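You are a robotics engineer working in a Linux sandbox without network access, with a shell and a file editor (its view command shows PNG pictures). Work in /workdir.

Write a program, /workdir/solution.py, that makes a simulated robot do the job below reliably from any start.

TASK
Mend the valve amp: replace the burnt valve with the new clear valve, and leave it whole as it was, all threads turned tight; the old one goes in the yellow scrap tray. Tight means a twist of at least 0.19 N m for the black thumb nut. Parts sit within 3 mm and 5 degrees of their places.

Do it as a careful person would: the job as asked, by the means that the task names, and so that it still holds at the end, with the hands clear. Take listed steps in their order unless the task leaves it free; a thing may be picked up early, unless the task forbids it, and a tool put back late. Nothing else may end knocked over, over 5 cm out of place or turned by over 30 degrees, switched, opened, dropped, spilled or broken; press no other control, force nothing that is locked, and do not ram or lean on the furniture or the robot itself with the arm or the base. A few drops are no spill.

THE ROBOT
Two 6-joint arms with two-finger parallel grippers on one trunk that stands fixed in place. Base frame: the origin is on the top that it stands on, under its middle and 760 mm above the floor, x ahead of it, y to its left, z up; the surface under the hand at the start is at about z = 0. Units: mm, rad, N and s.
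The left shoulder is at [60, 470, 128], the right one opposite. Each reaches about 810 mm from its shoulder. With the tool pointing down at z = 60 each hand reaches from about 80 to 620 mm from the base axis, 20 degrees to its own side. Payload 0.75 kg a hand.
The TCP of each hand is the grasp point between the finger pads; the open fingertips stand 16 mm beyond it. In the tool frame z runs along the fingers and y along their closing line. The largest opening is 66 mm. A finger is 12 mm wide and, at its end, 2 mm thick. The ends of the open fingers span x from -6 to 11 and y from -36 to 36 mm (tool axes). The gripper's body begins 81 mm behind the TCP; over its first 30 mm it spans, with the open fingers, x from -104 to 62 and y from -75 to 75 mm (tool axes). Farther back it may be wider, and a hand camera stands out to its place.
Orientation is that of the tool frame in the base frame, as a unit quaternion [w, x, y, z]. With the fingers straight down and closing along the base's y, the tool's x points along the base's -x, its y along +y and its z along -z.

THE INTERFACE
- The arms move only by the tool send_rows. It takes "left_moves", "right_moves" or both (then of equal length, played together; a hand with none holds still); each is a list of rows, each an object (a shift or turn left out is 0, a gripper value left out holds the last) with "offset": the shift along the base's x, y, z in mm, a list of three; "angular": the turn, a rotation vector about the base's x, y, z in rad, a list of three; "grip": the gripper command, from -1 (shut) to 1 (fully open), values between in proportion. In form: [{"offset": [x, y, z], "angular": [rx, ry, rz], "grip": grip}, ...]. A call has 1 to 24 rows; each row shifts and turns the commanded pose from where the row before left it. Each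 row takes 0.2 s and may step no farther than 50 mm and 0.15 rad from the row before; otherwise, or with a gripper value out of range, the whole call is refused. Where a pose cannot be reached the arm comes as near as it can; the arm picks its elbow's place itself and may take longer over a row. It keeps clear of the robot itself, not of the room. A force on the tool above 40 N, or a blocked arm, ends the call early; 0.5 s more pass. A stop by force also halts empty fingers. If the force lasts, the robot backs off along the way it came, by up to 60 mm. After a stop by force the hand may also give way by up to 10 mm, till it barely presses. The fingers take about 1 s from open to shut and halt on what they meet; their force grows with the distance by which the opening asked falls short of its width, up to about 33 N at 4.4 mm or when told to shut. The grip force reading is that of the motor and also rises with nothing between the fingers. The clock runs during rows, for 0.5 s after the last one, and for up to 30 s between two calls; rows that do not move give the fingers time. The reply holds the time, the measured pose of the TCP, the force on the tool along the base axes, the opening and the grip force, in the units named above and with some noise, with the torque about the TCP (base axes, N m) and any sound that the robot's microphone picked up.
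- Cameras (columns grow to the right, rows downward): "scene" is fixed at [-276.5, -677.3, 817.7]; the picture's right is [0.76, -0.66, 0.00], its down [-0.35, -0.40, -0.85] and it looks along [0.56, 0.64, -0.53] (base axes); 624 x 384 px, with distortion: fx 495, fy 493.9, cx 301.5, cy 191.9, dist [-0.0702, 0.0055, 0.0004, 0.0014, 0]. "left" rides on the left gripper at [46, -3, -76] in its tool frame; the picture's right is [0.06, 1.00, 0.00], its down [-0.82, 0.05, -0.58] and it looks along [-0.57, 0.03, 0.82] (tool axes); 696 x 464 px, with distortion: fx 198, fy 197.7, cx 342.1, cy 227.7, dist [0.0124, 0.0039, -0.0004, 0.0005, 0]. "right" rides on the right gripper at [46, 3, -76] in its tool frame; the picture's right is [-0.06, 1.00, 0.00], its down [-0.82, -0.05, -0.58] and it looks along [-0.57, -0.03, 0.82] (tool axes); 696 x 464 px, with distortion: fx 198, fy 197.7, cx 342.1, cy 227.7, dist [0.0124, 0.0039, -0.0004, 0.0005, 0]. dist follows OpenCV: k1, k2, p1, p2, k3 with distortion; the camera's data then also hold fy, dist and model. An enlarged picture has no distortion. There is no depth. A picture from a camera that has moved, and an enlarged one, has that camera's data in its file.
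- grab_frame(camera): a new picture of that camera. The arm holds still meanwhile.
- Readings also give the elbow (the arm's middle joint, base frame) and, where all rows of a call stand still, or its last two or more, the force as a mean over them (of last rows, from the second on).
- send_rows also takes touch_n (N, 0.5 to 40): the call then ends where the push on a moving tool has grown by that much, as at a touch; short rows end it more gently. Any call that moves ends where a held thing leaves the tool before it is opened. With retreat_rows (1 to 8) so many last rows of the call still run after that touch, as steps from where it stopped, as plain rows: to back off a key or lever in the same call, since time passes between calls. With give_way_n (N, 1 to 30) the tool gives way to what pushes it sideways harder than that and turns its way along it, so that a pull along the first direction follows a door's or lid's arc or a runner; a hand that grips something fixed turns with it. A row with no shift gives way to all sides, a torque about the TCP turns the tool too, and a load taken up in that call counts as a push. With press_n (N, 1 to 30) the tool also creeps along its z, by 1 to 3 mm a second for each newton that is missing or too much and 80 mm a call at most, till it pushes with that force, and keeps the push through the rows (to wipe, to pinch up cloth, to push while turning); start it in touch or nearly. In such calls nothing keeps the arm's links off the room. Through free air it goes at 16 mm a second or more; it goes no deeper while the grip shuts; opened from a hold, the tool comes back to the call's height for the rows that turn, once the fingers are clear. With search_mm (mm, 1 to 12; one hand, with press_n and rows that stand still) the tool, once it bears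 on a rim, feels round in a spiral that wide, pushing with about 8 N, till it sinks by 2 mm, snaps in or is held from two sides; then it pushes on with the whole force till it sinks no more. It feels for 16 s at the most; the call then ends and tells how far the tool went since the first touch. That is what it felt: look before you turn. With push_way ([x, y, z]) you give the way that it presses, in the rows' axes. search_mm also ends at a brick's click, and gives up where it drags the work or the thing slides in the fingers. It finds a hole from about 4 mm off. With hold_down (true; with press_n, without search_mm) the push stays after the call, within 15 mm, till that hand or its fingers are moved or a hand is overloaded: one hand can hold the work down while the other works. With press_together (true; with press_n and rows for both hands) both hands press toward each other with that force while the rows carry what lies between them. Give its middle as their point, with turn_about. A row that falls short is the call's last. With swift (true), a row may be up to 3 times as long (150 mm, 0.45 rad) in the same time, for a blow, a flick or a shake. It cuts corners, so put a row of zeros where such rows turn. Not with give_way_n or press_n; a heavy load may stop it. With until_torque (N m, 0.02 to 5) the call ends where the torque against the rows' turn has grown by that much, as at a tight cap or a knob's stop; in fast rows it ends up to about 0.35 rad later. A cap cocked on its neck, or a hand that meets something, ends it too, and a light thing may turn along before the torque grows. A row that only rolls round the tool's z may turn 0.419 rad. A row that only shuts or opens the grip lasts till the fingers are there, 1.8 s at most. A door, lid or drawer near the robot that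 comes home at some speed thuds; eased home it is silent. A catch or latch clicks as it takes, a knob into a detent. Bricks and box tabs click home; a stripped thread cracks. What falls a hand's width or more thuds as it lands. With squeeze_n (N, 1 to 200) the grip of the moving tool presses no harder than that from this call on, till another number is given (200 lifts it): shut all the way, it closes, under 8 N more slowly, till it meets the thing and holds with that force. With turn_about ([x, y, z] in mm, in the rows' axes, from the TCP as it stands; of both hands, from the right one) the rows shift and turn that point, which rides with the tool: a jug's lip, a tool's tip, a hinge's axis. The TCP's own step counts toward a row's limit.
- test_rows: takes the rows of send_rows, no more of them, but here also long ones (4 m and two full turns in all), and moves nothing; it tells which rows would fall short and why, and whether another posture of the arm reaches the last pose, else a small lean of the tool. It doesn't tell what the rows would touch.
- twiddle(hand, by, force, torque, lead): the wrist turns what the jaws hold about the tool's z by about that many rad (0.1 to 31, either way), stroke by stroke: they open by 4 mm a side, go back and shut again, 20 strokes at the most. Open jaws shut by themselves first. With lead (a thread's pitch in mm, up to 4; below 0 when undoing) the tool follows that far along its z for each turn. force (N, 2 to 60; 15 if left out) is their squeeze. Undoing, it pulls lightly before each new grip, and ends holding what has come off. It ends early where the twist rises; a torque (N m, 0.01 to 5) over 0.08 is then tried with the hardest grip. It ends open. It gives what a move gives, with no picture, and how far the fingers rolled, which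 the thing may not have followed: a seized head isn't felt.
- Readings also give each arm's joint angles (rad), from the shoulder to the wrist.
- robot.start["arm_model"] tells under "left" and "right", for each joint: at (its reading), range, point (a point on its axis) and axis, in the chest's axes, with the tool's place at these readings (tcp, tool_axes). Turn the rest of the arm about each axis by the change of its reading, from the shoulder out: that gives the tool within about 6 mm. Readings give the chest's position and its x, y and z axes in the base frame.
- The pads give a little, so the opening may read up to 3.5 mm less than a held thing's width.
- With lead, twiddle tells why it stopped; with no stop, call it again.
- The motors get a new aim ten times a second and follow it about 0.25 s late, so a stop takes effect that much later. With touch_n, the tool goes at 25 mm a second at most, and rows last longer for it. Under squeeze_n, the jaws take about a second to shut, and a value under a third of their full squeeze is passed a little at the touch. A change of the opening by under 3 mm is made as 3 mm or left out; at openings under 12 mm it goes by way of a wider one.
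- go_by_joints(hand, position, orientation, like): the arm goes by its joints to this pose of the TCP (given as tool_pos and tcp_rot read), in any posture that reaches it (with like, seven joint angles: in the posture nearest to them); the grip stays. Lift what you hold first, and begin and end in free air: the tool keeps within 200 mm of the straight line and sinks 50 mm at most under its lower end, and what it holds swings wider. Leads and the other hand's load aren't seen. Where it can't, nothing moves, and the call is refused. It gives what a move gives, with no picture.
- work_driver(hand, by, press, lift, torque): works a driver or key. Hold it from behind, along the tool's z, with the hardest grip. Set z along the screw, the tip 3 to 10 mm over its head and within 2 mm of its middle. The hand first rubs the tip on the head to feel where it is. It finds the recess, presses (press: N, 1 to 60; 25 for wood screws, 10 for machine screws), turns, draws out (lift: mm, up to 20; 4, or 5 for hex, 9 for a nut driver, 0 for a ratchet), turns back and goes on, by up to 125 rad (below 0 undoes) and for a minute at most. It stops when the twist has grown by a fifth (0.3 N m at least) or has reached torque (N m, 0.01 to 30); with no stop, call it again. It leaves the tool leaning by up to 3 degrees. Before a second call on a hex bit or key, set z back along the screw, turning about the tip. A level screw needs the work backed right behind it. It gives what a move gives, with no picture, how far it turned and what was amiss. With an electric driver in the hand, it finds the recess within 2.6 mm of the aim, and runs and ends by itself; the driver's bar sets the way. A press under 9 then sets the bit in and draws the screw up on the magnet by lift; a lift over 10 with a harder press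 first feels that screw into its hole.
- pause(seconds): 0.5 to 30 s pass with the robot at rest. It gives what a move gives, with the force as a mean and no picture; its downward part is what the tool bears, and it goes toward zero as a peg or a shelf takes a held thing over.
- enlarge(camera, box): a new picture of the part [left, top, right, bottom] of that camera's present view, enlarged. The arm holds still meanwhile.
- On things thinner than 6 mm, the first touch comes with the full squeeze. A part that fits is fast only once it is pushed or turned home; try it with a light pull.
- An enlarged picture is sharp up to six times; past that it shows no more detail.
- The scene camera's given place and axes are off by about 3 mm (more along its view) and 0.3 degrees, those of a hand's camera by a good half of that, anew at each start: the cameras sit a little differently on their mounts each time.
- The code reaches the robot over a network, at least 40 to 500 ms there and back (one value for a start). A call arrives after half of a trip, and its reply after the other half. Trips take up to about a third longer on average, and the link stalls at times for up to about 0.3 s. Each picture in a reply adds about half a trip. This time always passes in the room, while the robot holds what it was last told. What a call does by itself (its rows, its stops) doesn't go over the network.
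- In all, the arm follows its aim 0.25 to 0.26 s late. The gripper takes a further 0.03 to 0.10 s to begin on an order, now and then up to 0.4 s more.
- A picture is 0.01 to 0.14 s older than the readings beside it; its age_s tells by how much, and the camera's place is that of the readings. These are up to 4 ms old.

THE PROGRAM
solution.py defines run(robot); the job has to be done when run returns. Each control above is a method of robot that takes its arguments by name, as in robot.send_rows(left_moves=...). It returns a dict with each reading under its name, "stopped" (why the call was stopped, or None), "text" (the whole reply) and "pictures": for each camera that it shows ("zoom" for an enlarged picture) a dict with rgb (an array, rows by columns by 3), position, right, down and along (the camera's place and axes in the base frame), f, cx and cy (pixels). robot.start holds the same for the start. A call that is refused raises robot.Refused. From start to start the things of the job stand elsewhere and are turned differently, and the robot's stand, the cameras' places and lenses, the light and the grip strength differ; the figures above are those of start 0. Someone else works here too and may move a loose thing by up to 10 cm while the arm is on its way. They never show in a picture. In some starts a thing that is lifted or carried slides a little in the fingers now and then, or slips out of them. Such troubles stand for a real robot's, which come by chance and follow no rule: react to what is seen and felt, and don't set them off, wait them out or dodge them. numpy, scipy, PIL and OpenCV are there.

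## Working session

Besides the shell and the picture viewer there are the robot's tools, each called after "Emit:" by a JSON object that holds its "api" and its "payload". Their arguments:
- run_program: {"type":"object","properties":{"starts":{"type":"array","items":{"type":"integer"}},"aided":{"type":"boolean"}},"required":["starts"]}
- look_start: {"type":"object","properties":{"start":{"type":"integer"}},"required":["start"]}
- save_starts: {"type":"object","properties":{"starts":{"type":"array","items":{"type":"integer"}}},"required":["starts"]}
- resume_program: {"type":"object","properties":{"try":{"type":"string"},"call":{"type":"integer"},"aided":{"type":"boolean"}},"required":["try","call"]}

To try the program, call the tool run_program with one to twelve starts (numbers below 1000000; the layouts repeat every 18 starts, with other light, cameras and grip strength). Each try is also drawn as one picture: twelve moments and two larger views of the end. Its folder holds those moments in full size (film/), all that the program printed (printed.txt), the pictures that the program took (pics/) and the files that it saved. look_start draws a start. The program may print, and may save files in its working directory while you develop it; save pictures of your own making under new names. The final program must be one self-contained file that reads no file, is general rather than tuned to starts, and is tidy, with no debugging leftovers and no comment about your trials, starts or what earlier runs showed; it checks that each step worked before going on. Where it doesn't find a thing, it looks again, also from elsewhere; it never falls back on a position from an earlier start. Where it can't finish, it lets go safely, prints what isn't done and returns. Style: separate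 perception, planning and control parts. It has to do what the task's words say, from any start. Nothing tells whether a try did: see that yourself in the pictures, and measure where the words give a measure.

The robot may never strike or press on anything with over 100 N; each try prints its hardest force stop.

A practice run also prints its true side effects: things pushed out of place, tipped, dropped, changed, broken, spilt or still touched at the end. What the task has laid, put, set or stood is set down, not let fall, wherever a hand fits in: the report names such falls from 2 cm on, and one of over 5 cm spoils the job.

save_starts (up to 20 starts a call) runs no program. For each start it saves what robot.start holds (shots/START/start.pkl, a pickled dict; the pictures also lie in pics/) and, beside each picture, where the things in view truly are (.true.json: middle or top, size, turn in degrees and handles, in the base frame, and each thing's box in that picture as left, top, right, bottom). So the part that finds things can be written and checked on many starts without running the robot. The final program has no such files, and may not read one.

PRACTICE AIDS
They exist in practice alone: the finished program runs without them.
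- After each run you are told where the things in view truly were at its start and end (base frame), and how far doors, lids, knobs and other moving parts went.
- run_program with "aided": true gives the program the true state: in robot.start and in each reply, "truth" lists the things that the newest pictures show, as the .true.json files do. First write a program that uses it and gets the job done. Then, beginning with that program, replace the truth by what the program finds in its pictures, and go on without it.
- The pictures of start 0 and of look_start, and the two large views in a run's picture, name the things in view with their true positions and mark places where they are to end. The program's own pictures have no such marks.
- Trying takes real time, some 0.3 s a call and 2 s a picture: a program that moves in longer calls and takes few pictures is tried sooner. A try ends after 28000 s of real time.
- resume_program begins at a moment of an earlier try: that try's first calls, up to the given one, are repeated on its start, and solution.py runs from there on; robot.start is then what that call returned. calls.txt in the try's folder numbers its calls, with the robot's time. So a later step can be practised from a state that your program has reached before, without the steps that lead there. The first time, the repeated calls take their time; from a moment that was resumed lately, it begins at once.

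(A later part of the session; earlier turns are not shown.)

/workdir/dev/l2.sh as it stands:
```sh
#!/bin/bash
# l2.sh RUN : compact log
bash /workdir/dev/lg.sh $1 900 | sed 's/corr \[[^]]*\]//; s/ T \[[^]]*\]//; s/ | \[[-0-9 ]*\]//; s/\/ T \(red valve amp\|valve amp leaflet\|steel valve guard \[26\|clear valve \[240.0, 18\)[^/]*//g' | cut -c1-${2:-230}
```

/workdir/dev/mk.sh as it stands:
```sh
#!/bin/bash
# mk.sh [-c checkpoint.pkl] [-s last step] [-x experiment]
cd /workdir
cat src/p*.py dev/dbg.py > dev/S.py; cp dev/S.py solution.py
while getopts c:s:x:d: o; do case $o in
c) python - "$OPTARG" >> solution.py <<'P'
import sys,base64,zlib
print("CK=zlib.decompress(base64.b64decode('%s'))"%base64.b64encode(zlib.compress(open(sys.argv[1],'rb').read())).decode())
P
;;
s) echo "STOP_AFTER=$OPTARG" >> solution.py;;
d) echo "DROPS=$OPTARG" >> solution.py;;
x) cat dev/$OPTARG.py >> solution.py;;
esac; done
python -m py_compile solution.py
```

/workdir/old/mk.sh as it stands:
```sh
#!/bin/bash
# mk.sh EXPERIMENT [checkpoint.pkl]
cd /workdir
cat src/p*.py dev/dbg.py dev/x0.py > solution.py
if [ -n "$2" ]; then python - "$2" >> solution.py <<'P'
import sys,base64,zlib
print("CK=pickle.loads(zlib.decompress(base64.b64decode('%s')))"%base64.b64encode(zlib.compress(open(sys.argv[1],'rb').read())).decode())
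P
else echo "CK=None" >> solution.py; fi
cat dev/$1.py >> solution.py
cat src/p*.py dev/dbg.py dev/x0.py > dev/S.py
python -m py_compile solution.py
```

```bash
cd /workdir && cat dev/dbg.py; cat dev/l3.sh; ls runs/058_start108 runs/057_start108 | head -60; tail -30 runs/058_start108/printed.txt | cut -c1-220
```

```text
# ---------------------------------------------------------------- development only
import pickle, base64, zlib, time, io, traceback
from PIL import Image
np.set_printoptions(precision=2,suppress=True,linewidth=170)
class Log:
    f=None; n=0; truth=None; job=None; save=True
def log(*a):
    if Log.f is None: Log.f=open('log.txt','w')
    print(*a,file=Log.f,flush=True)
def six(T): return np.r_[T[:3,3],np.degrees(rotvec(T[:3,:3]))]
def tsix(T): return np.r_[T[:3,3],np.degrees(rotvec(T[:3,:3]@pointing_down((0,0,0),yaw_of(T))[:3,:3].T))[:2],np.degrees(yaw_of(T))]
def dsix(d): return np.r_[d[:3],np.degrees(d[3:])]
def fm(v,p=1): return '['+' '.join(('%.*f'%(p,x)) for x in v)+']'
class Spy:
    def __init__(s,robot,first=0): s.r=robot; s.start=robot.start; s.Refused=robot.Refused; Log.n=first; Log.truth=robot.start.get('truth')
    def __getattr__(s,name):
        f=getattr(s.r,name)
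        def call(**k):
            r=f(**k); Log.n+=1
            if r.get('truth'): Log.truth=r['truth']
            if name not in('grab_frame','enlarge'):
                side='right' if 'right_moves' in k or k.get('hand')=='right' else 'left'
                rows=k.get(side+'_moves'); a=name
                if rows:
                    a='%dr %s %.2f'%(len(rows),fm(np.sum([w.get('offset',[0,0,0]) for w in rows],0)),np.sum([w.get('angular',[0,0,0]) for w in rows],0)[2])
                    if 'grip' in rows[0]: a+=' g%.0f'%((rows[0]['grip']+1)*33)
                    a+=''.join(' %s=%s'%(x,y) for x,y in k.items() if not x.endswith('_moves'))
                log('#%d'%Log.n,a,'t',r.get('t'),'p',fm(r[side+'_tool_pos']),'J6 %.3f'%r[side+'_joint angles'][6],'F',fm(r[side+'_wrist_force']),'T',fm(r[side+'_torque'],2),'op',r.get(side+'_opening'),r.get(side+'_grip_force'),
                    ('STOP '+r['stopped'][:110]) if r['stopped'] else '',{x:y for x,y in r.items() if x not in KNOWN and not x.startswith(('left_','right_','left joints','right joints','stopped'))} or '')
            return r
        return call
KNOWN={'stopped','text','t','chest position','chest axes','pictures','truth','taken'}
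def draw(fit,fn=None,k=1):
    im=np.clip(fit.picture.rgb,0,255).astype(np.uint8)
    if k!=1: im=cv2.resize(im,None,fx=k,fy=k,interpolation=cv2.INTER_CUBIC)
    lay=fit.world.layout(fit.state)
    for e in fit.edges:
        err,_,noise=fit.misfit(e,lay); uv=e.pixels+err[:,None]*e.normals
        for a,g in zip(uv,e.found&(abs(err)<2*noise)):
            x,y=np.round((a+.5)*k-.5).astype(int); im[max(y,0):y+2,max(x,0):x+2]=(0,255,0) if g else (255,0,255)
    if fn: Image.fromarray(im).save(fn)
    return im
G=globals()
class Pk(pickle.Pickler):
    def persistent_id(s,o):
        if isinstance(o,Spy): return '@robot'
        if isinstance(o,type) and G.get(o.__name__) is o and o.__module__==Body.__module__: return o.__name__
        for n in('BOARD','AMP','GUARD','NUT','VALVE','CLEAR_VALVE','TRAY'):
            if o is G[n]: return n
def dumps(o):
    b=io.BytesIO(); Pk(b).dump(o); return b.getvalue()
def loads(data,robot=None):
    class U(pickle.Unpickler):
        def persistent_load(s,n): return robot if n=='@robot' else G[n]
    d=U(io.BytesIO(data)).load(); w=d['world'] if 'world' in d else d['job'].bench
    for b in w.bodies: b.kind=b.name.split()[-1]; b.last_seen=getattr(b,'last_seen',np.zeros(3))
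    w.spare.solids=CLEAR_VALVE
    if 'job' in d: old='loose' not in d['job'].__dict__; d['step']={6:5,7:6}.get(d['step'],d['step']) if old else d['step']; d['job'].__dict__.setdefault('loose',d['job'].__dict__.get('unparked',set())); d['job'].arm.__dict__.setdefault('shut',False)
    return d
def save_look(world,pic,tag=''):
    if not Log.save: return
    name='L%03d%s'%(Log.n,tag)
    Image.fromarray(pic.rgb.astype(np.uint8)).save(name+'.png',compress_level=1)
    open(name+'.pkl','wb').write(dumps(dict(world=world,truth=Log.truth,pic={k:v for k,v in pic.__dict__.items() if k!='rgb'})))
def load_look(name):
    d=loads(open(name+'.pkl','rb').read()); p=Picture.__new__(Picture); p.__dict__.update(d['pic']); p.rgb=np.array(Image.open(name+'.png').convert('RGB'),np.float32); p.truth=d['truth']
    return d['world'],p
def checkpoint(job,step):
    a=job.arm; r,w=a.reply,getattr(a,'whole',None); a.reply={k:v for k,v in r.items() if k!='pictures'}; a.whole=None
    open('ck%03d.pkl'%Log.n,'wb').write(dumps(dict(job=job,n=Log.n,step=step))); a.reply,a.whole=r,w
def short(b,w): return {'thumb nut':'nut%d'%(b is w.nuts[1]),'fitted valve':'v%d'%(b is w.valves[1]),'burnt valve':'burnt','new valve':'new'}.get(b.name,b.name)
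def truth(*names):
    for t in (Log.truth or []):
        if any(n in t['name'] for n in names): log('   T',t['name'],t.get('centre',t.get('top')),t.get('yaw'),t.get('tilt'))
def instrument():
    def after(cls,name,report,before=None):
        f=getattr(cls,name)
        def g(s,*a,**k):
            m=before(s,*a) if before else None
            r=f(s,*a,**k); report(s,m,r,*a); return r
        setattr(cls,name,g)
    def pre(w,pic,*a):
        save_look(w,pic); return w.pose(w.hand,w.amp)
    def post(w,h0,fit,pic):
        held=[b for b in w.parts if b.parent is w.hand]
        log('#%d look'%Log.n,' '.join('%s:%d/%.2f'%(short(b,w),*fit.agreement(b)) for b in w.parts if fit.agreement(b)[0]>7),'| hand',fm(tsix(w.pose(w.hand,w.amp))),'corr',fm(dsix(gap(h0,w.pose(w.hand,w.amp)))),
            *(('| held',fm(six(w.pose(held[0],w.amp))),'grip',fm(tsix(w.pose(w.hand,held[0])))) if held else ()))
        if held:
            p=w.pose(held[0])[:3,3]; c=[t for t in (Log.truth or []) if held[0].name.split()[-1] in t['name'] and 'centre' in t and 'amp' not in t['name']]
            if c: t=min(c,key=lambda t: norm(np.array(t['centre'][:2])-p[:2])); log('   T',t['name'],t['centre'],t['yaw'],t['tilt'])
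    after(Bench,'update',post,pre)
    after(Bench,'discover',lambda w,m,r,p: log('   discover',r,fm(six(w.pose(w.board))),fm(six(w.pose(w.amp,w.board))),fm(np.degrees(w.state[:6]))),lambda w,p: save_look(w,p,'d'))
    after(Bench,'find_tray',lambda w,m,r,p: log('   tray',r,fm(six(w.pose(w.tray,w.board)))))
    after(Bench,'gloss',lambda w,m,r,p,v: log('   gloss',short(v,w),r),lambda w,p,v: save_look(w,p,'g'))
    after(Bench,'tray_floor',lambda w,m,r,p: log('   tray_floor',r),lambda w,p: save_look(w,p,'t'))
    after(Bench,'patches',lambda w,m,r,b,p: log('   patches',short(b,w),[fm((w.pose(w.board)@x)[:3,3],0) for x in r]),lambda w,b,p: save_look(w,p,'s'))
    after(Bench,'confirm',lambda w,m,r,pl,p,sh: r and (log('   confirm',r,fm(six(w.pose(pl[0][0]))),'mid',fm(w.middle(pl[0][0]))),truth(pl[0][0].name.split()[-1])),lambda w,pl,p,sh: save_look(w,p,'c'))
    after(Fit,'shows',lambda f,m,r,b,*a: r or b is f.world.held or log('   not shown',short(b,f.world),'%d/%.2f'%f.agreement(b)))
    after(Arm,'settle',lambda a,m,r,goal,tol,tip=(0,0,0),*k: log('   settled',fm(dsix(gap(a.pose,goal))),'beside %.2f'%a.fine_steps(goal,tip)[3],'sag',fm(a.friction.state[:,0]*1e3,0),'play',fm(a.friction.state[:,1]*1e3,0)))
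    after(Arm,'send',lambda a,m,r,*k: a.lag() is None or log('      lag',fm(a.lag()*1e3,0)))
    after(Arm,'bear',lambda a,m,r,line,force: log('   bear',force,fm(dsix(gap(a.pose,line)))))
    after(Bench,'offset',lambda w,m,r,b,seat: log('   offset',short(b,w),'%.1f %.1f %.1f'%(r[0],r[1],r[2]/DEG)))
    for n in('travel','reach','lift','release','park','insert','regrip','retreat','survey','spot','lay','let_go','stand_up','topple'):
        for cls in(Worker,Job):
            if n in cls.__dict__: after(cls,n,lambda *a: None,lambda *a,n=n: log('-',n))
    after(Job,'turn_nut',lambda j,m,r,*a: log('   turned %.3f twist %.2f'%(r,j.arm.twist)))
    go=Worker.go
    def dropping(s,*corners):
        b=s.bench.held
        if b and Log.step in DROPS and len(corners)>1:
            kind,amount=DROPS.pop(Log.step); arm=s.arm; log('** TEST',kind,amount)
            if kind=='drop': arm.glide(raised(arm.pose,amount),10)
            if kind=='mid': go(s,*corners[:-2],moved(s.planner.over(arm.pose),gap(s.planner.over(arm.pose),s.planner.over(corners[-1]))*amount))
            arm.grip(arm.opening+14); arm.call('pause',seconds=1.5); arm.grip(0); s.check_hold()
        return go(s,*corners)
    Worker.go=dropping
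    steps=Job.steps
    def numbered(job):
        Log.job=job
        def wrap_step(i,name,f):
            def g():
                log('== STEP',i,name,'call',Log.n); checkpoint(job,i); Log.step=i
                if i>STOP_AFTER: raise SystemError('stop')
                try: f()
                except Trouble as e: log('!! TROUBLE',type(e).__name__,e); raise
            return g
        return [(n,wrap_step(i,n,f)) for i,(n,f) in enumerate(steps(job))][Log.first:]
    Job.steps=numbered
Log.first=0; Log.step=-1; DROPS={}; STOP_AFTER=99; CK=None; EXPERIMENT=None
plain_run=run
def run(robot):
    instrument(); t0=time.process_time()
    if CK:
        spy=Spy(robot); d=loads(CK,spy); Log.n=d['n']; Log.first=d['step']; job=d['job']
        if 'left_tool_pos' in robot.start: job.arm.reply=robot.start
        Job.__new__=lambda cls,r: job; Job.__init__=lambda s,r: None
    else: spy=Spy(robot)
    try:
        if EXPERIMENT: EXPERIMENT(job if CK else Job(spy))
        else: plain_run(spy)
    except SystemError: pass
    except Exception: log(traceback.format_exc()); print(traceback.format_exc()[-600:])
    log('cpu',time.process_time()-t0)
#!/bin/bash
# l3.sh RUN : very compact log
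bash /workdir/dev/l2.sh $1 400 | sed 's/ \(board\|amp\|v0\|v1\):[0-9]*\/[0-9.]*//g; s/ t [0-9.]* p/ p/; s/ op / /; s/sag \[.*//' | grep -v "^- \(travel\|spot\|regrip\)\|bear \|turned\|^ offset" | cut -c1-${2:-200}
runs/057_start108:
L004d.pkl
L004d.png
L005.pkl
L005.png
L008.pkl
L008.png
L009.pkl
L009.png
L012.pkl
L012.png
L016.pkl
L016.png
L026.pkl
L026.png
L032.pkl
L032.png
L038.pkl
L038.png
L044.pkl
L044.png
L050.pkl
L050.png
L058.pkl
L058.png
L065.pkl
L065.png
L069.pkl
L069.png
L075.pkl
L075.png
L076.pkl
L076.png
L079.pkl
L079.png
L080.pkl
L080.png
L083.pkl
L083.png
L091.pkl
L091.png
L098.pkl
L098.png
L104.pkl
L104.png
L110.pkl
L110.png
L117.pkl
L117.png
L127.pkl
L127.png
L133.pkl
L133.png
L140.pkl
L140.png
L151d.pkl
L151d.png
L152.pkl
L152.png
L153c.pkl
```

```bash
cd /workdir && ls runs/058_start108 | grep -v "^L"; cat runs/058_start108/printed.txt; ls runs/057_start108/ck* runs/057_start105/ck* runs/057_start107/ck*; grep -n "== STEP\|TROUBLE\|TEST" runs/057_start108/log.txt; echo; grep -n "== STEP\|TROUBLE\|TEST" runs/057_start105/log.txt; echo; grep -n "== STEP\|TROUBLE\|TEST" runs/057_start107/log.txt; cp -r src bak/src_v8
```

```text
calls.txt
film
film.png
log.txt
pics
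printed.txt
probe.pkl
solution.py
runs/057_start105/ck000.pkl
runs/057_start105/ck007.pkl
runs/057_start105/ck086.pkl
runs/057_start105/ck185.pkl
runs/057_start105/ck259.pkl
runs/057_start105/ck282.pkl
runs/057_start105/ck286.pkl
runs/057_start105/ck308.pkl
runs/057_start105/ck319.pkl
runs/057_start105/ck326.pkl
runs/057_start105/ck339.pkl
runs/057_start105/ck346.pkl
runs/057_start107/ck000.pkl
runs/057_start107/ck005.pkl
runs/057_start107/ck078.pkl
runs/057_start107/ck105.pkl
runs/057_start107/ck178.pkl
runs/057_start107/ck203.pkl
runs/057_start107/ck207.pkl
runs/057_start107/ck231.pkl
runs/057_start107/ck242.pkl
runs/057_start107/ck286.pkl
runs/057_start107/ck296.pkl
runs/057_start107/ck306.pkl
runs/057_start108/ck000.pkl
runs/057_start108/ck005.pkl
runs/057_start108/ck076.pkl
runs/057_start108/ck151.pkl
runs/057_start108/ck176.pkl
runs/057_start108/ck201.pkl
runs/057_start108/ck205.pkl
runs/057_start108/ck226.pkl
runs/057_start108/ck236.pkl
runs/057_start108/ck278.pkl
runs/057_start108/ck308.pkl
runs/057_start108/ck407.pkl
runs/057_start108/ck429.pkl
1:== STEP 0 find the amp and the tray call 0
13:== STEP 1 take off the first thumb nut call 5
191:== STEP 2 take off the second thumb nut call 76
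359:** TEST mid 0.6536649943241246
367:!! TROUBLE Trouble the thumb nut has left the fingers
379:== STEP 2 take off the second thumb nut call 151
435:== STEP 3 take off the guard call 176
491:== STEP 4 tell which valve is burnt call 201
498:== STEP 5 pull the burnt valve call 205
551:== STEP 6 lay the burnt valve in the scrap tray call 226
578:== STEP 7 plug in the new valve call 236
679:== STEP 8 put the guard back call 278
750:== STEP 9 screw the first thumb nut tight call 308
1005:== STEP 10 screw the second thumb nut tight call 407
1036:** TEST mid 0.9211005579377867
1044:!! TROUBLE Trouble the thumb nut has left the fingers
1056:== STEP 10 screw the second thumb nut tight call 429
1097:!! TROUBLE Trouble the fingers did not shut on the thumb nut

1:== STEP 0 find the amp and the tray call 0
19:== STEP 1 take off the first thumb nut call 7
195:** TEST mid 0.487624554919267
203:!! TROUBLE Trouble the thumb nut has left the fingers
215:== STEP 1 take off the first thumb nut call 86
371:== STEP 2 take off the second thumb nut call 185
555:== STEP 3 take off the guard call 259
607:== STEP 4 tell which valve is burnt call 282
614:== STEP 5 pull the burnt valve call 286
668:== STEP 6 lay the burnt valve in the scrap tray call 308
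670:** TEST mid 0.9422911597027511
678:!! TROUBLE Trouble the burnt valve has left the fingers
694:== STEP 6 lay the burnt valve in the scrap tray call 319
706:!! TROUBLE Trouble the hand can't get at the burnt valve
716:== STEP 6 lay the burnt valve in the scrap tray call 326
736:!! TROUBLE Trouble the hand can't get at the burnt valve
746:== STEP 6 lay the burnt valve in the scrap tray call 339
758:!! TROUBLE Trouble the hand can't get at the burnt valve
768:== STEP 6 lay the burnt valve in the scrap tray call 346
778:!! TROUBLE Trouble the hand can't get at the burnt valve

1:== STEP 0 find the amp and the tray call 0
13:== STEP 1 take off the first thumb nut call 5
177:** TEST mid 0.5808459446966847
185:!! TROUBLE Trouble the thumb nut has left the fingers
197:== STEP 1 take off the first thumb nut call 78
257:== STEP 2 take off the second thumb nut call 105
439:== STEP 3 take off the guard call 178
495:== STEP 4 tell which valve is burnt call 203
502:== STEP 5 pull the burnt valve call 207
561:== STEP 6 lay the burnt valve in the scrap tray call 231
563:** TEST mid 0.7429599200419943
571:!! TROUBLE Trouble the burnt valve has left the fingers
587:== STEP 6 lay the burnt valve in the scrap tray call 242
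665:!! TROUBLE Trouble the hand can't get the burnt valve to its place
678:== STEP 6 lay the burnt valve in the scrap tray call 286
690:!! TROUBLE Trouble the hand can't get the burnt valve to its place
703:== STEP 6 lay the burnt valve in the scrap tray call 296
715:!! TROUBLE Trouble the hand can't get the burnt valve to its place
728:== STEP 6 lay the burnt valve in the scrap tray call 306
740:!! TROUBLE Trouble the hand can't get the burnt valve to its place
```

```bash
cd /workdir && bash dev/mk.sh -c runs/057_start108/ck429.pkl && echo ok
```

```text
ok
```

Emit:
{"api": "resume_program", "payload": {"try": "057_start108", "call": 429, "aided": true}}

```text
start 108: the program ran to its end; ended at 586 s after 29 calls; force stops 0; side effects: none; picture: runs/059_start108/film.png
truly, at the start (base frame, mm): red valve amp middle [258.0, 150.0, 88.0], turned -90.0 degrees; steel valve guard middle [240.0, 150.0, 146.0], turned -90.0 degrees; clear valve middle [240.0, 186.0, 103.0], turned -90.0 degrees; clear valve middle [220.0, -35.0, 54.0], turned -90.0 degrees; black thumb nut middle [240.0, 242.0, 158.0], turned -90.0 degrees; black thumb nut middle [240.0, 58.0, 158.0], turned -90.0 degrees; burnt valve middle [240.0, 114.0, 103.0], turned -90.0 degrees; amp scrap top [309.0, -82.0, 15.0], turned -90.0 degrees; music box lid middle [268.0, -630.0, 80.0], turned to -0.0 degrees (shut 0.0, open 100.0); coffee mill crank middle [490.0, -383.0, 101.0], turned to 0.0 degrees (shut 0.0, open 360.0); coffee bean jar middle [470.0, -470.0, 50.0], turned -90.0 degrees; music box crank middle [280.0, -657.0, 40.0], turned to 0.0 degrees (shut 0.0, open 360.0); music box middle [270.0, -630.0, 38.0], turned -90.0 degrees; coffee pot middle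 [270.0, -263.0, 45.0], turned 90.0 degrees; valve amp leaflet middle [464.0, 356.0, 133.0], turned -90.0 degrees; tea glass middle [450.0, -620.0, 43.0], turned 90.0 degrees
truly, at the end (base frame, mm): red valve amp middle [258.0, 150.0, 88.0], turned -90.0 degrees; steel valve guard middle [240.0, 150.0, 146.0], turned -90.0 degrees; clear valve middle [240.0, 186.0, 103.0], turned -90.0 degrees; clear valve middle [240.0, 114.0, 103.0], turned -87.0 degrees; black thumb nut middle [113.0, 353.0, 6.0], turned -144.0 degrees; black thumb nut middle [240.0, 58.0, 158.0], turned -130.0 degrees; burnt valve middle [316.0, -72.0, 31.0], turned 157.0 degrees; amp scrap top [309.0, -82.0, 15.0], turned -90.0 degrees; music box lid middle [268.0, -630.0, 80.0], turned to -0.0 degrees (shut 0.0, open 100.0); soda stand head middle [530.0, 70.0, 385.0], slid to 0.0 (shut 0.0, open 150.0); soda siphon stand gas button middle [530.0, 70.0, 411.0], slid to -0.0 (shut 0.0, open 6.0); coffee mill crank middle [490.0, -383.0, 101.0], turned to 0.0 degrees (shut 0.0, open 360.0); repair work board middle [265.0, 150.0, 13.0], turned -90.0 degrees; coffee bean jar middle [470.0, -470.0, 50.0], turned -90.0 degrees; music box crank middle [280.0, -657.0, 40.0], turned to 0.0 degrees (shut 0.0, open 360.0); music box middle [270.0, -630.0, 38.0], turned -90.0 degrees
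truly, parts that move: music box lid turns from 0 (shut) to 100 (open) degrees: -0 at the start, -0 to -0 on the way, -0 at the end; coffee mill crank turns from 0 (shut) to 360 (open) degrees: 0 at the start, 0 to 0 on the way, 0 at the end; music box crank turns from 0 (shut) to 360 (open) degrees: 0 at the start, 0 to 0 on the way, 0 at the end; soda stand head slides from 0 (shut) to 150 (open) mm: 0 at the start, 0 to 0 on the way, 0 at the end; soda siphon stand gas button slides from 0 (shut) to 6 (open) mm: -0 at the start, -0 to -0 on the way, -0 at the end
Trouble: the hand can't get at the thumb nut.
Trouble: the hand can't get at the thumb nut.
Trouble: the hand can't get at the thumb nut.
Trouble: the hand can't get at the thumb nut.
Trouble: the hand can't get at the thumb nut.
Not done: screw the second thumb nut tight; take the hand away.
```

```bash
cd /workdir && bash dev/mk.sh -c runs/057_start105/ck319.pkl -s 7 && echo ok
```

```text
ok
```

Emit:
{"api": "resume_program", "payload": {"try": "057_start105", "call": 319, "aided": true}}

```text
start 105: the program ran to its end; ended at 535 s after 79 calls; force stops 0; side effects: none; picture: runs/060_start105/film.png
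truly, at the start (base frame, mm): red valve amp middle [258.0, 150.0, 88.0], turned -90.0 degrees; steel valve guard middle [240.0, 150.0, 146.0], turned -90.0 degrees; clear valve middle [240.0, 186.0, 103.0], turned -90.0 degrees; clear valve middle [220.0, -35.0, 54.0], turned -90.0 degrees; black thumb nut middle [240.0, 242.0, 158.0], turned -90.0 degrees; black thumb nut middle [240.0, 58.0, 158.0], turned -90.0 degrees; burnt valve middle [240.0, 114.0, 103.0], turned -90.0 degrees; amp scrap top [309.0, -82.0, 15.0], turned -90.0 degrees; valve amp leaflet middle [464.0, 356.0, 133.0], turned -90.0 degrees; music box lid middle [268.0, -630.0, 80.0], turned to -0.0 degrees (shut 0.0, open 100.0); coffee mill crank middle [490.0, -383.0, 101.0], turned to 0.0 degrees (shut 0.0, open 360.0); coffee bean jar middle [470.0, -470.0, 50.0], turned -90.0 degrees; soda stand head middle [530.0, 70.0, 385.0], slid to 0.0 (shut 0.0, open 150.0); music box crank middle [280.0, -657.0, 40.0], turned to 0.0 degrees (shut 0.0, open 360.0); music box middle [270.0, -630.0, 38.0], turned -90.0 degrees; soda siphon stand gas button middle [530.0, 70.0, 411.0], slid to -0.0 (shut 0.0, open 6.0)
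truly, at the end (base frame, mm): red valve amp middle [258.0, 150.0, 88.0], turned -90.0 degrees; steel valve guard middle [264.0, 340.0, 18.0], turned 0.0 degrees; clear valve middle [240.0, 186.0, 103.0], turned -90.0 degrees; clear valve middle [220.0, -35.0, 54.0], turned -90.0 degrees; black thumb nut middle [244.0, 421.0, 17.0], turned -111.0 degrees; black thumb nut middle [232.0, 291.0, 17.0], turned 81.0 degrees; burnt valve middle [312.0, 424.0, 27.0], turned -106.0 degrees; amp scrap top [308.0, -79.0, 15.0], turned -90.0 degrees; valve amp leaflet middle [464.0, 356.0, 133.0], turned -90.0 degrees; music box lid middle [268.0, -630.0, 80.0], turned to -0.0 degrees (shut 0.0, open 100.0); coffee mill crank middle [490.0, -383.0, 101.0], turned to 0.0 degrees (shut 0.0, open 360.0); coffee bean jar middle [470.0, -470.0, 50.0], turned -90.0 degrees; music box crank middle [280.0, -657.0, 40.0], turned to 0.0 degrees (shut 0.0, open 360.0); music box middle [270.0, -630.0, 38.0], turned -90.0 degrees; coffee pot middle [270.0, -263.0, 45.0], turned 90.0 degrees; repair work board middle [265.0, 150.0, 13.0], turned -90.0 degrees
truly, parts that move: music box lid turns from 0 (shut) to 100 (open) degrees: -0 at the start, -0 to -0 on the way, -0 at the end; coffee mill crank turns from 0 (shut) to 360 (open) degrees: 0 at the start, 0 to 0 on the way, 0 at the end; soda stand head slides from 0 (shut) to 150 (open) mm: 0 at the start, 0 to 0 on the way, 0 at the end; music box crank turns from 0 (shut) to 360 (open) degrees: 0 at the start, 0 to 0 on the way, 0 at the end; soda siphon stand gas button slides from 0 (shut) to 6 (open) mm: -0 at the start, -0 to -0 on the way, -0 at the end
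Trouble: the hand can't get the burnt valve to its place.
Trouble: the hand can't get the burnt valve to its place.
Trouble: the hand can't get the burnt valve to its place.
Trouble: the hand can't get the burnt valve to its place.
Trouble: the burnt valve did not get down.
Not done: pull and scrap the burnt valve; plug in the new valve; gather what has fallen; put the guard back; screw the first thumb nut tight; screw the second thumb nut tight; take the hand away.
```

```bash
cd /workdir && bash dev/mk.sh -c runs/057_start107/ck242.pkl -s 7 && echo ok
```

```text
ok
```

Emit:
{"api": "resume_program", "payload": {"try": "057_start107", "call": 242, "aided": true}}

```text
start 107: the program ran to its end; ended at 662 s after 134 calls; force stops 0; side effects: amp valve burnt was dropped, not set down; picture: runs/061_start107/film.png
truly, at the start (base frame, mm): red valve amp middle [258.0, 150.0, 88.0], turned -90.0 degrees; steel valve guard middle [240.0, 150.0, 146.0], turned -90.0 degrees; clear valve middle [240.0, 186.0, 103.0], turned -90.0 degrees; clear valve middle [220.0, -35.0, 54.0], turned -90.0 degrees; black thumb nut middle [240.0, 242.0, 158.0], turned -90.0 degrees; black thumb nut middle [240.0, 58.0, 158.0], turned -90.0 degrees; burnt valve middle [240.0, 114.0, 103.0], turned -90.0 degrees; amp scrap top [309.0, -82.0, 15.0], turned -90.0 degrees; music box lid middle [268.0, -630.0, 80.0], turned to -0.0 degrees (shut 0.0, open 100.0); valve amp leaflet middle [464.0, 356.0, 133.0], turned -90.0 degrees; coffee mill crank middle [490.0, -383.0, 101.0], turned to 0.0 degrees (shut 0.0, open 360.0); coffee bean jar middle [470.0, -470.0, 50.0], turned -90.0 degrees; music box crank middle [280.0, -657.0, 40.0], turned to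 0.0 degrees (shut 0.0, open 360.0); music box middle [270.0, -630.0, 38.0], turned -90.0 degrees; coffee pot middle [270.0, -263.0, 45.0], turned 90.0 degrees; tea glass middle [450.0, -620.0, 43.0], turned 90.0 degrees
truly, at the end (base frame, mm): red valve amp middle [258.0, 150.0, 88.0], turned -90.0 degrees; steel valve guard middle [265.0, 339.0, 18.0], turned 0.0 degrees; clear valve middle [240.0, 186.0, 103.0], turned -90.0 degrees; clear valve middle [240.0, 114.0, 103.0], turned -90.0 degrees; black thumb nut middle [275.0, 420.0, 17.0], turned -111.0 degrees; black thumb nut middle [235.0, 421.0, 17.0], turned -102.0 degrees; burnt valve middle [319.0, -88.0, 30.0], turned 126.0 degrees; amp scrap top [309.0, -76.0, 15.0], turned -91.0 degrees; repair work board middle [265.0, 150.0, 13.0], turned -90.0 degrees; yellow scrap tray middle [309.0, -76.0, 22.0], turned -91.0 degrees; music box lid middle [268.0, -630.0, 80.0], turned to -0.0 degrees (shut 0.0, open 100.0); coffee mill crank middle [490.0, -383.0, 101.0], turned to 0.0 degrees (shut 0.0, open 360.0); coffee bean jar middle [470.0, -470.0, 50.0], turned -90.0 degrees; valve amp leaflet middle [464.0, 356.0, 133.0], turned -90.0 degrees; music box crank middle [280.0, -657.0, 40.0], turned to 0.0 degrees (shut 0.0, open 360.0); music box middle [270.0, -630.0, 38.0], turned -90.0 degrees
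truly, parts that move: music box lid turns from 0 (shut) to 100 (open) degrees: -0 at the start, -0 to -0 on the way, -0 at the end; coffee mill crank turns from 0 (shut) to 360 (open) degrees: 0 at the start, 0 to 0 on the way, 0 at the end; music box crank turns from 0 (shut) to 360 (open) degrees: 0 at the start, 0 to 0 on the way, 0 at the end; soda stand head slides from 0 (shut) to 150 (open) mm: 0 at the start, 0 to 0 on the way, 0 at the end; soda siphon stand gas button slides from 0 (shut) to 6 (open) mm: -0 at the start, -0 to -0 on the way, -0 at the end
Trouble: the hand can't get the burnt valve to its place.
Trouble: the burnt valve is not where it should be.
```

```bash
cd /workdir && bash dev/l3.sh 060_start105 210 | head -120
```

```text
== STEP 5 pull and scrap the burnt valve call 319
#320 look guard:181/1.00 nut1:32/0.84 new:20/0.60 | hand [-20.5 4.4 318.9 -0.4 -0.6 0.2] 
 not shown burnt 82/0.43
 patches burnt ['[289 -76 28]', '[259 -64 28]', '[287 -236 17]', '[279 198 78]']
 confirm True [288.5 -75.6 33.7 -44.2 -57.1 -64.3] mid [281.5 -50.4 44.4] / T clear valve [220.0, -35.0, 54.0] -90.0 0 / T burnt valve [276.0, -57.0, 39.0] -170.0 73
- reach
#323 2r [0.6 -3.0 -0.8] -0.00 p [241.3 147.1 331.8] J6 1.150 F [-1.5 2.7 -3.3] 65.9 0.1
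#324 3r [0.0 0.0 0.0] -1.14 p [241.6 147.1 332.2] J6 0.014 F [-2.0 2.4 -3.9] 65.9 0.1
#325 14r [30.0 -192.7 -210.2] -0.08 p [273.8 -42.5 118.9] J6 -0.003 F [2.9 -4.7 1.2] 65.9 0.2
#326 1r [0.0 0.0 0.0] 0.00 g46 p [273.7 -42.3 117.2] J6 -0.005 F [2.4 -4.0 1.2] 46.0 0.0
#327 look burnt:49/0.57 new:69/0.62 | hand [11.3 -184.4 104.2 -3.8 19.0 -67.9] 
#328 look burnt:166/0.77 new:120/0.61 | hand [11.0 -184.6 104.3 -3.7 18.9 -67.9] 
#329 3r [2.9 -1.1 -21.3] -0.01 p [272.3 -44.5 85.9] J6 -0.068 F [3.9 -8.0 0.5] 46.0 0.0
#330 5r [2.0 -0.7 -30.5] 0.00 p [273.7 -45.1 59.7] J6 -0.108 F [3.9 -6.9 0.4] 46.0 0.0
#331 look burnt:89/0.76 new:85/0.67 | hand [10.6 -187.3 46.6 -6.1 18.8 -69.8] 
#332 2r [-0.8 0.4 -6.7] 0.00 p [273.1 -45.1 57.4] J6 -0.112 F [3.5 -3.6 0.3] 46.0 0.1
 settled [0.2 0.5 -0.2 0.2 0.1 0.3] beside 0.60 
#333 1r [0.0 0.0 0.0] 0.00 g0 squeeze_n=200 p [272.5 -43.4 55.7] J6 -0.113 F [-1.9 2.8 0.1] 27.3 33.2
- lift
#334 5r [-1.3 -1.9 23.8] -0.00 p [272.2 -43.3 67.4] J6 -0.105 F [0.2 -1.4 -2.7] 27.3 33.2
#335 2r [-0.8 0.9 16.7] -0.00 p [272.5 -43.6 84.2] J6 -0.087 F [0.1 -0.6 -2.3] 27.3 32.7
#336 look burnt:69/0.58 new:82/0.65 | hand [9.6 -185.7 71.0 -5.7 19.2 -70.0]  | held [17.1 -232.5 46.5 -47.4 -58.1 -65.6] grip [7.2 2.9 52.8 -24.3 65.9 20.0] / T burnt valve [276.0, -56.0, 67.0] -171.0 72
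#337 14r [21.5 -14.3 113.9] 0.18 p [298.7 -62.6 202.1] J6 0.080 F [3.9 -9.1 1.2] 27.3 32.6
#338 look burnt:67/0.73 new:12/0.67 | hand [36.8 -205.3 185.8 -18.0 -8.0 -66.2]  | held [58.1 -253.6 176.2 -37.9 -89.5 -66.4] grip [9.0 3.5 52.8 -24.2 65.9 20.0] / T burnt valve [312.0, -77.0, 187.0] -157.0 89
 tray True [43.7 -238.2 0.1 -0.0 -0.1 1.5]
!! TROUBLE Trouble the hand can't get the burnt valve to its place
- retreat
#339 6r [0.0 0.0 54.5] 0.00 p [297.0 -61.4 267.7] J6 0.082 F [-3.1 8.7 -4.6] 27.3 33.0
#340 go_by_joints p [297.9 -62.5 258.0] J6 0.082 F [2.0 -1.9 1.3] 27.3 32.4 
- survey
#341 2r [-0.4 1.9 12.7] -0.00 p [297.4 -61.5 263.1] J6 0.082 F [-2.7 5.5 -4.2] 27.3 32.5
#342 3r [0.0 0.0 0.0] 0.97 p [297.5 -61.4 260.6] J6 1.127 F [-1.8 2.7 -2.9] 27.3 33.2
#343 10r [-55.3 213.2 65.7] 0.10 p [243.1 147.9 336.3] J6 1.145 F [2.3 -4.7 3.1] 27.3 32.9
 discover True [265.8 154.3 12.3 0.0 0.1 1.5] [-0.1 -0.1 0.1 0.0 0.0 0.0] [-1.4 0.1 0.0 -0.0 2.3 -5.0]
== STEP 5 pull and scrap the burnt valve call 344
#345 2r [0.3 -3.8 -0.2] -0.00 p [242.7 148.6 336.0] J6 1.145 F [-0.3 2.1 -3.1] 27.3 32.9
#346 3r [0.0 0.0 0.0] -1.06 p [243.1 147.4 336.2] J6 0.087 F [0.8 -0.4 -0.2] 27.3 33.1
#347 12r [55.0 -225.0 -125.7] -0.11 p [299.1 -76.3 195.3] J6 0.079 F [5.0 -9.2 1.7] 27.3 33.3
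#348 look burnt:67/0.75 | hand [37.2 -218.8 179.1 -17.7 -7.7 -66.9]  | held [57.8 -267.1 169.0 -38.3 -89.0 -67.2] grip [9.0 3.5 52.6 -24.1 65.8 20.0] / T burnt valve [312.0, -91.0, 180.0] -158.0 89
 tray True [43.6 -241.7 0.1 -0.0 -0.1 1.5]
!! TROUBLE Trouble the hand can't get the burnt valve to its place
- retreat
#349 7r [0.0 0.0 61.2] 0.00 p [297.8 -73.8 255.9] J6 0.077 F [-2.5 5.4 -3.4] 27.3 33.3 {'left hand out of reach, approached as far as the arm can': 'row 7 (row 7: the arm is stretched; short by 10.0 mm and 0.0 
#350 go_by_joints p [299.1 -75.5 240.6] J6 0.077 F [1.0 -3.7 1.0] 27.3 32.9 
- survey
#351 2r [-0.6 3.2 26.0] -0.00 p [298.0 -74.7 257.6] J6 0.079 F [5.3 -9.9 3.8] 27.3 32.8
#352 3r [0.0 0.0 0.0] 0.93 p [297.1 -74.6 257.2] J6 1.133 F [3.2 -7.3 3.2] 27.3 33.6
#353 10r [-55.6 223.8 63.7] 0.10 p [242.5 147.3 336.9] J6 1.143 F [2.6 -4.8 2.4] 27.3 32.8
 discover True [265.8 154.3 12.3 0.0 0.1 1.5] [-0.1 -0.1 0.1 0.0 0.0 0.0] [-1.4 0.1 0.0 -0.1 2.3 -5.0]
== STEP 5 pull and scrap the burnt valve call 354
#355 2r [0.2 -3.8 -0.1] -0.00 p [242.7 148.6 336.6] J6 1.141 F [-0.4 0.5 -2.2] 27.3 33.4
#356 3r [0.0 0.0 0.0] -1.06 p [242.8 147.4 336.9] J6 0.086 F [-0.6 0.2 -1.1] 27.3 32.5
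#357 12r [55.9 -227.5 -126.5] -0.11 p [300.2 -79.8 193.4] J6 0.082 F [4.3 -11.1 1.5] 27.3 32.9
#358 look burnt:67/0.39 | hand [38.3 -222.3 177.2 -17.5 -7.5 -66.8]  | held [59.0 -270.8 165.6 -38.2 -88.6 -67.1] grip [10.1 3.9 52.9 -24.1 65.8 20.0] / T burnt valve [313.0, -94.0, 173.0] -166.0 77
 tray True [43.6 -241.7 0.1 -0.0 -0.1 1.5]
!! TROUBLE Trouble the hand can't get the burnt valve to its place
- retreat
#359 7r [0.0 0.0 63.1] 0.00 p [298.9 -77.5 251.5] J6 0.080 F [-2.1 4.2 -1.5] 27.3 32.9 {'left hand out of reach, approached as far as the arm can': 'row 6 (row 6: the arm is stretched; short by 10.0 mm and 0.0 
#360 go_by_joints p [300.3 -80.0 232.7] J6 0.080 F [-0.1 -1.8 -0.2] 27.3 32.8 
- survey
#361 2r [-0.1 2.8 31.0] 0.00 p [299.6 -78.4 258.2] J6 0.082 F [5.0 -10.0 3.4] 27.3 33.1
#362 3r [0.0 0.0 0.0] 0.93 p [298.9 -77.5 259.7] J6 1.131 F [-1.6 3.0 -3.4] 27.3 32.8
#363 10r [-56.5 227.6 63.2] 0.11 p [245.1 147.8 336.2] J6 1.141 F [2.4 -5.1 2.6] 27.3 32.5
 discover True [265.8 154.3 12.3 0.0 0.1 1.5] [-0.1 -0.1 0.1 0.0 0.0 0.0] [-1.4 0.1 0.0 -0.0 2.3 -5.0]
== STEP 5 pull and scrap the burnt valve call 364
#365 2r [0.6 -3.6 -0.1] -0.00 p [245.1 147.9 336.0] J6 1.141 F [-1.0 0.4 -2.5] 27.3 33.0
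#366 3r [0.0 0.0 0.0] -1.06 p [245.1 148.0 336.1] J6 0.096 F [-0.1 0.3 -1.8] 27.3 33.2
#367 12r [52.6 -228.4 -125.4] -0.11 p [297.6 -80.0 194.9] J6 0.086 F [3.9 -10.4 1.1] 27.3 33.4
#368 look burnt:67/0.43 | hand [35.8 -222.6 178.8 -17.6 -7.6 -66.9]  | held [56.7 -271.5 166.5 -38.2 -88.7 -67.2] grip [10.8 4.2 53.3 -24.1 65.8 20.0] / T burnt valve [310.0, -94.0, 174.0] -166.0 77
 tray True [43.6 -241.7 0.1 -0.0 -0.1 1.5]
!! TROUBLE Trouble the hand can't get the burnt valve to its place
- retreat
#369 7r [0.0 0.0 61.4] 0.00 p [296.8 -78.0 253.4] J6 0.084 F [-1.7 4.4 -0.9] 27.3 33.2 {'left hand out of reach, approached as far as the arm can': 'row 6 (row 6: the arm is stretched; short by 8.0 mm and 0.0 r
#370 go_by_joints p [296.8 -78.5 241.5] J6 0.084 F [-1.5 4.9 -1.4] 27.3 33.2 
- survey
#371 2r [-2.1 3.6 28.9] -0.01 p [296.3 -77.9 258.5] J6 0.080 F [4.2 -10.0 3.8] 27.3 33.0
#372 3r [0.0 0.0 0.0] 0.92 p [295.8 -78.0 257.6] J6 1.133 F [0.9 -5.1 -0.4] 27.3 33.1
#373 10r [-53.6 227.0 62.6] 0.11 p [241.4 147.8 335.0] J6 1.143 F [2.1 -5.3 3.1] 27.3 33.3
 discover True [265.8 154.3 12.3 0.0 0.1 1.5] [-0.1 -0.2 0.1 0.0 0.0 0.1] [-1.4 0.1 0.0 -0.1 2.3 -5.0]
== STEP 5 pull and scrap the burnt valve call 374
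#375 2r [0.4 -3.8 -0.2] -0.00 p [241.2 148.3 334.9] J6 1.143 F [-0.1 1.3 -1.0] 27.3 33.5
#376 3r [0.0 0.0 0.0] -1.06 p [240.8 148.0 335.7] J6 0.094 F [-2.6 2.8 -3.4] 27.3 33.3
#377 12r [57.1 -227.8 -125.1] -0.10 p [300.9 -80.3 194.0] J6 0.084 F [4.2 -10.2 1.5] 27.3 33.2
#378 look burnt:64/0.47 | hand [39.1 -222.8 177.9 -17.7 -7.5 -66.6]  | held [61.5 -274.8 160.8 -38.2 -88.7 -66.8] grip [15.4 5.8 56.8 -24.1 65.9 20.0] / T burnt valve [314.0, -94.0, 172.0] -167.0 73
 tray True [43.7 -241.7 0.1 -0.0 -0.1 1.5]
#379 15r [2.9 7.9 -119.1] 0.12 p [299.6 -70.2 92.6] J6 0.003 F [-0.5 -0.2 0.9] 27.3 33.5
#380 look burnt:64/0.34 new:34/0.85 | hand [35.6 -214.1 76.6 -27.6 6.4 -59.0]  | held [60.4 -265.9 61.6 -45.9 -81.8 -45.6] grip [15.5 5.9 57.0 -24.1 65.8 20.0] / T burnt valve [308.0, -87.0, 72.0] -158.0 76
#381 5r [-4.7 -1.6 -35.3] -0.00 p [298.1 -69.1 58.3] J6 -0.026 F [-0.8 1.0 1.5] 27.3 33.1
#382 5r [1.7 0.2 -8.9] 0.00 p [298.7 -72.4 57.2] J6 -0.040 F [-0.7 0.2 6.5] 27.3 33.2
!! TROUBLE Trouble the burnt valve did not get down
- let_go
- retreat
#383 20r [0.0 0.0 199.0] 0.00 p [298.4 -70.9 240.4] J6 0.206 F [-4.7 8.0 -3.7] 27.3 33.1
#384 go_by_joints p [298.7 -70.9 233.1] J6 0.206 F [0.5 -1.5 1.2] 27.3 33.4 
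- park
#385 24r [-8.0 508.2 -119.2] 0.77 p [288.3 436.4 120.8] J6 -0.613 F [0.8 -1.0 1.5] 27.3 33.2 
#386 2r [0.1 1.0 -39.2] 0.00 p [288.2 438.6 81.3] J6 -0.714 F [0.9 0.0 1.3] 27.3 33.1
#387 look guard:167/0.89 nut1:59/0.90 burnt:64/0.48 | hand [25.0 283.9 68.2 -23.8 -14.5 -15.2]  | held [78.6 263.9 53.5 -11.3 -90.1 -12.1] grip [15.2 5.7 56.8 -24.1 65.9 20.0] / T burnt valve [311.0, 423.0, 63.
#388 4r [-1.4 0.1 -32.1] -0.00 p [287.7 437.4 50.7] J6 -0.840 F [-1.7 -0.2 6.4] 27.3 33.1
#389 5r [-0.7 -0.2 -9.2] -0.00 p [288.2 436.2 42.7] J6 -0.883 F [-3.0 -0.3 9.8] 27.3 32.9
- release
#391 1r [0.0 0.0 0.0] 0.00 g46 p [289.5 435.9 42.8] J6 -0.880 F [0.5 0.5 -0.7] 46.4 0.0
#392 8r [3.9 -1.7 64.0] 0.00 p [292.5 435.3 103.2] J6 -0.651 F [0.2 1.3 -2.4] 46.4 0.1
#393 look guard:175/0.85 nut1:41/0.90 burnt:49/0.49 | hand [28.6 280.9 89.9 -24.4 -14.6 -15.5] 
#394 look guard:301/0.82 burnt:147/0.22 | hand [29.1 281.4 90.2 -24.4 -14.7 -15.6] 
 not shown burnt 147/0.22
#395 look guard:171/0.87 nut1:37/0.95 burnt:48/0.48 | hand [30.1 280.9 92.6 -24.6 -15.3 -15.9] 
#396 look guard:321/1.00 burnt:164/0.55 | hand [30.3 280.7 92.5 -24.6 -15.2 -16.0] 
 not shown burnt 164/0.55
- retreat
#397 10r [0.0 0.0 99.8] 0.00 p [295.2 435.7 201.6] J6 -0.436 F [0.0 0.9 -3.1] 46.4 0.0
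#398 go_by_joints p [294.1 435.9 201.0] J6 -0.436 F [0.4 -0.3 1.5] 46.4 0.1 
cpu 15.975987715999999
```

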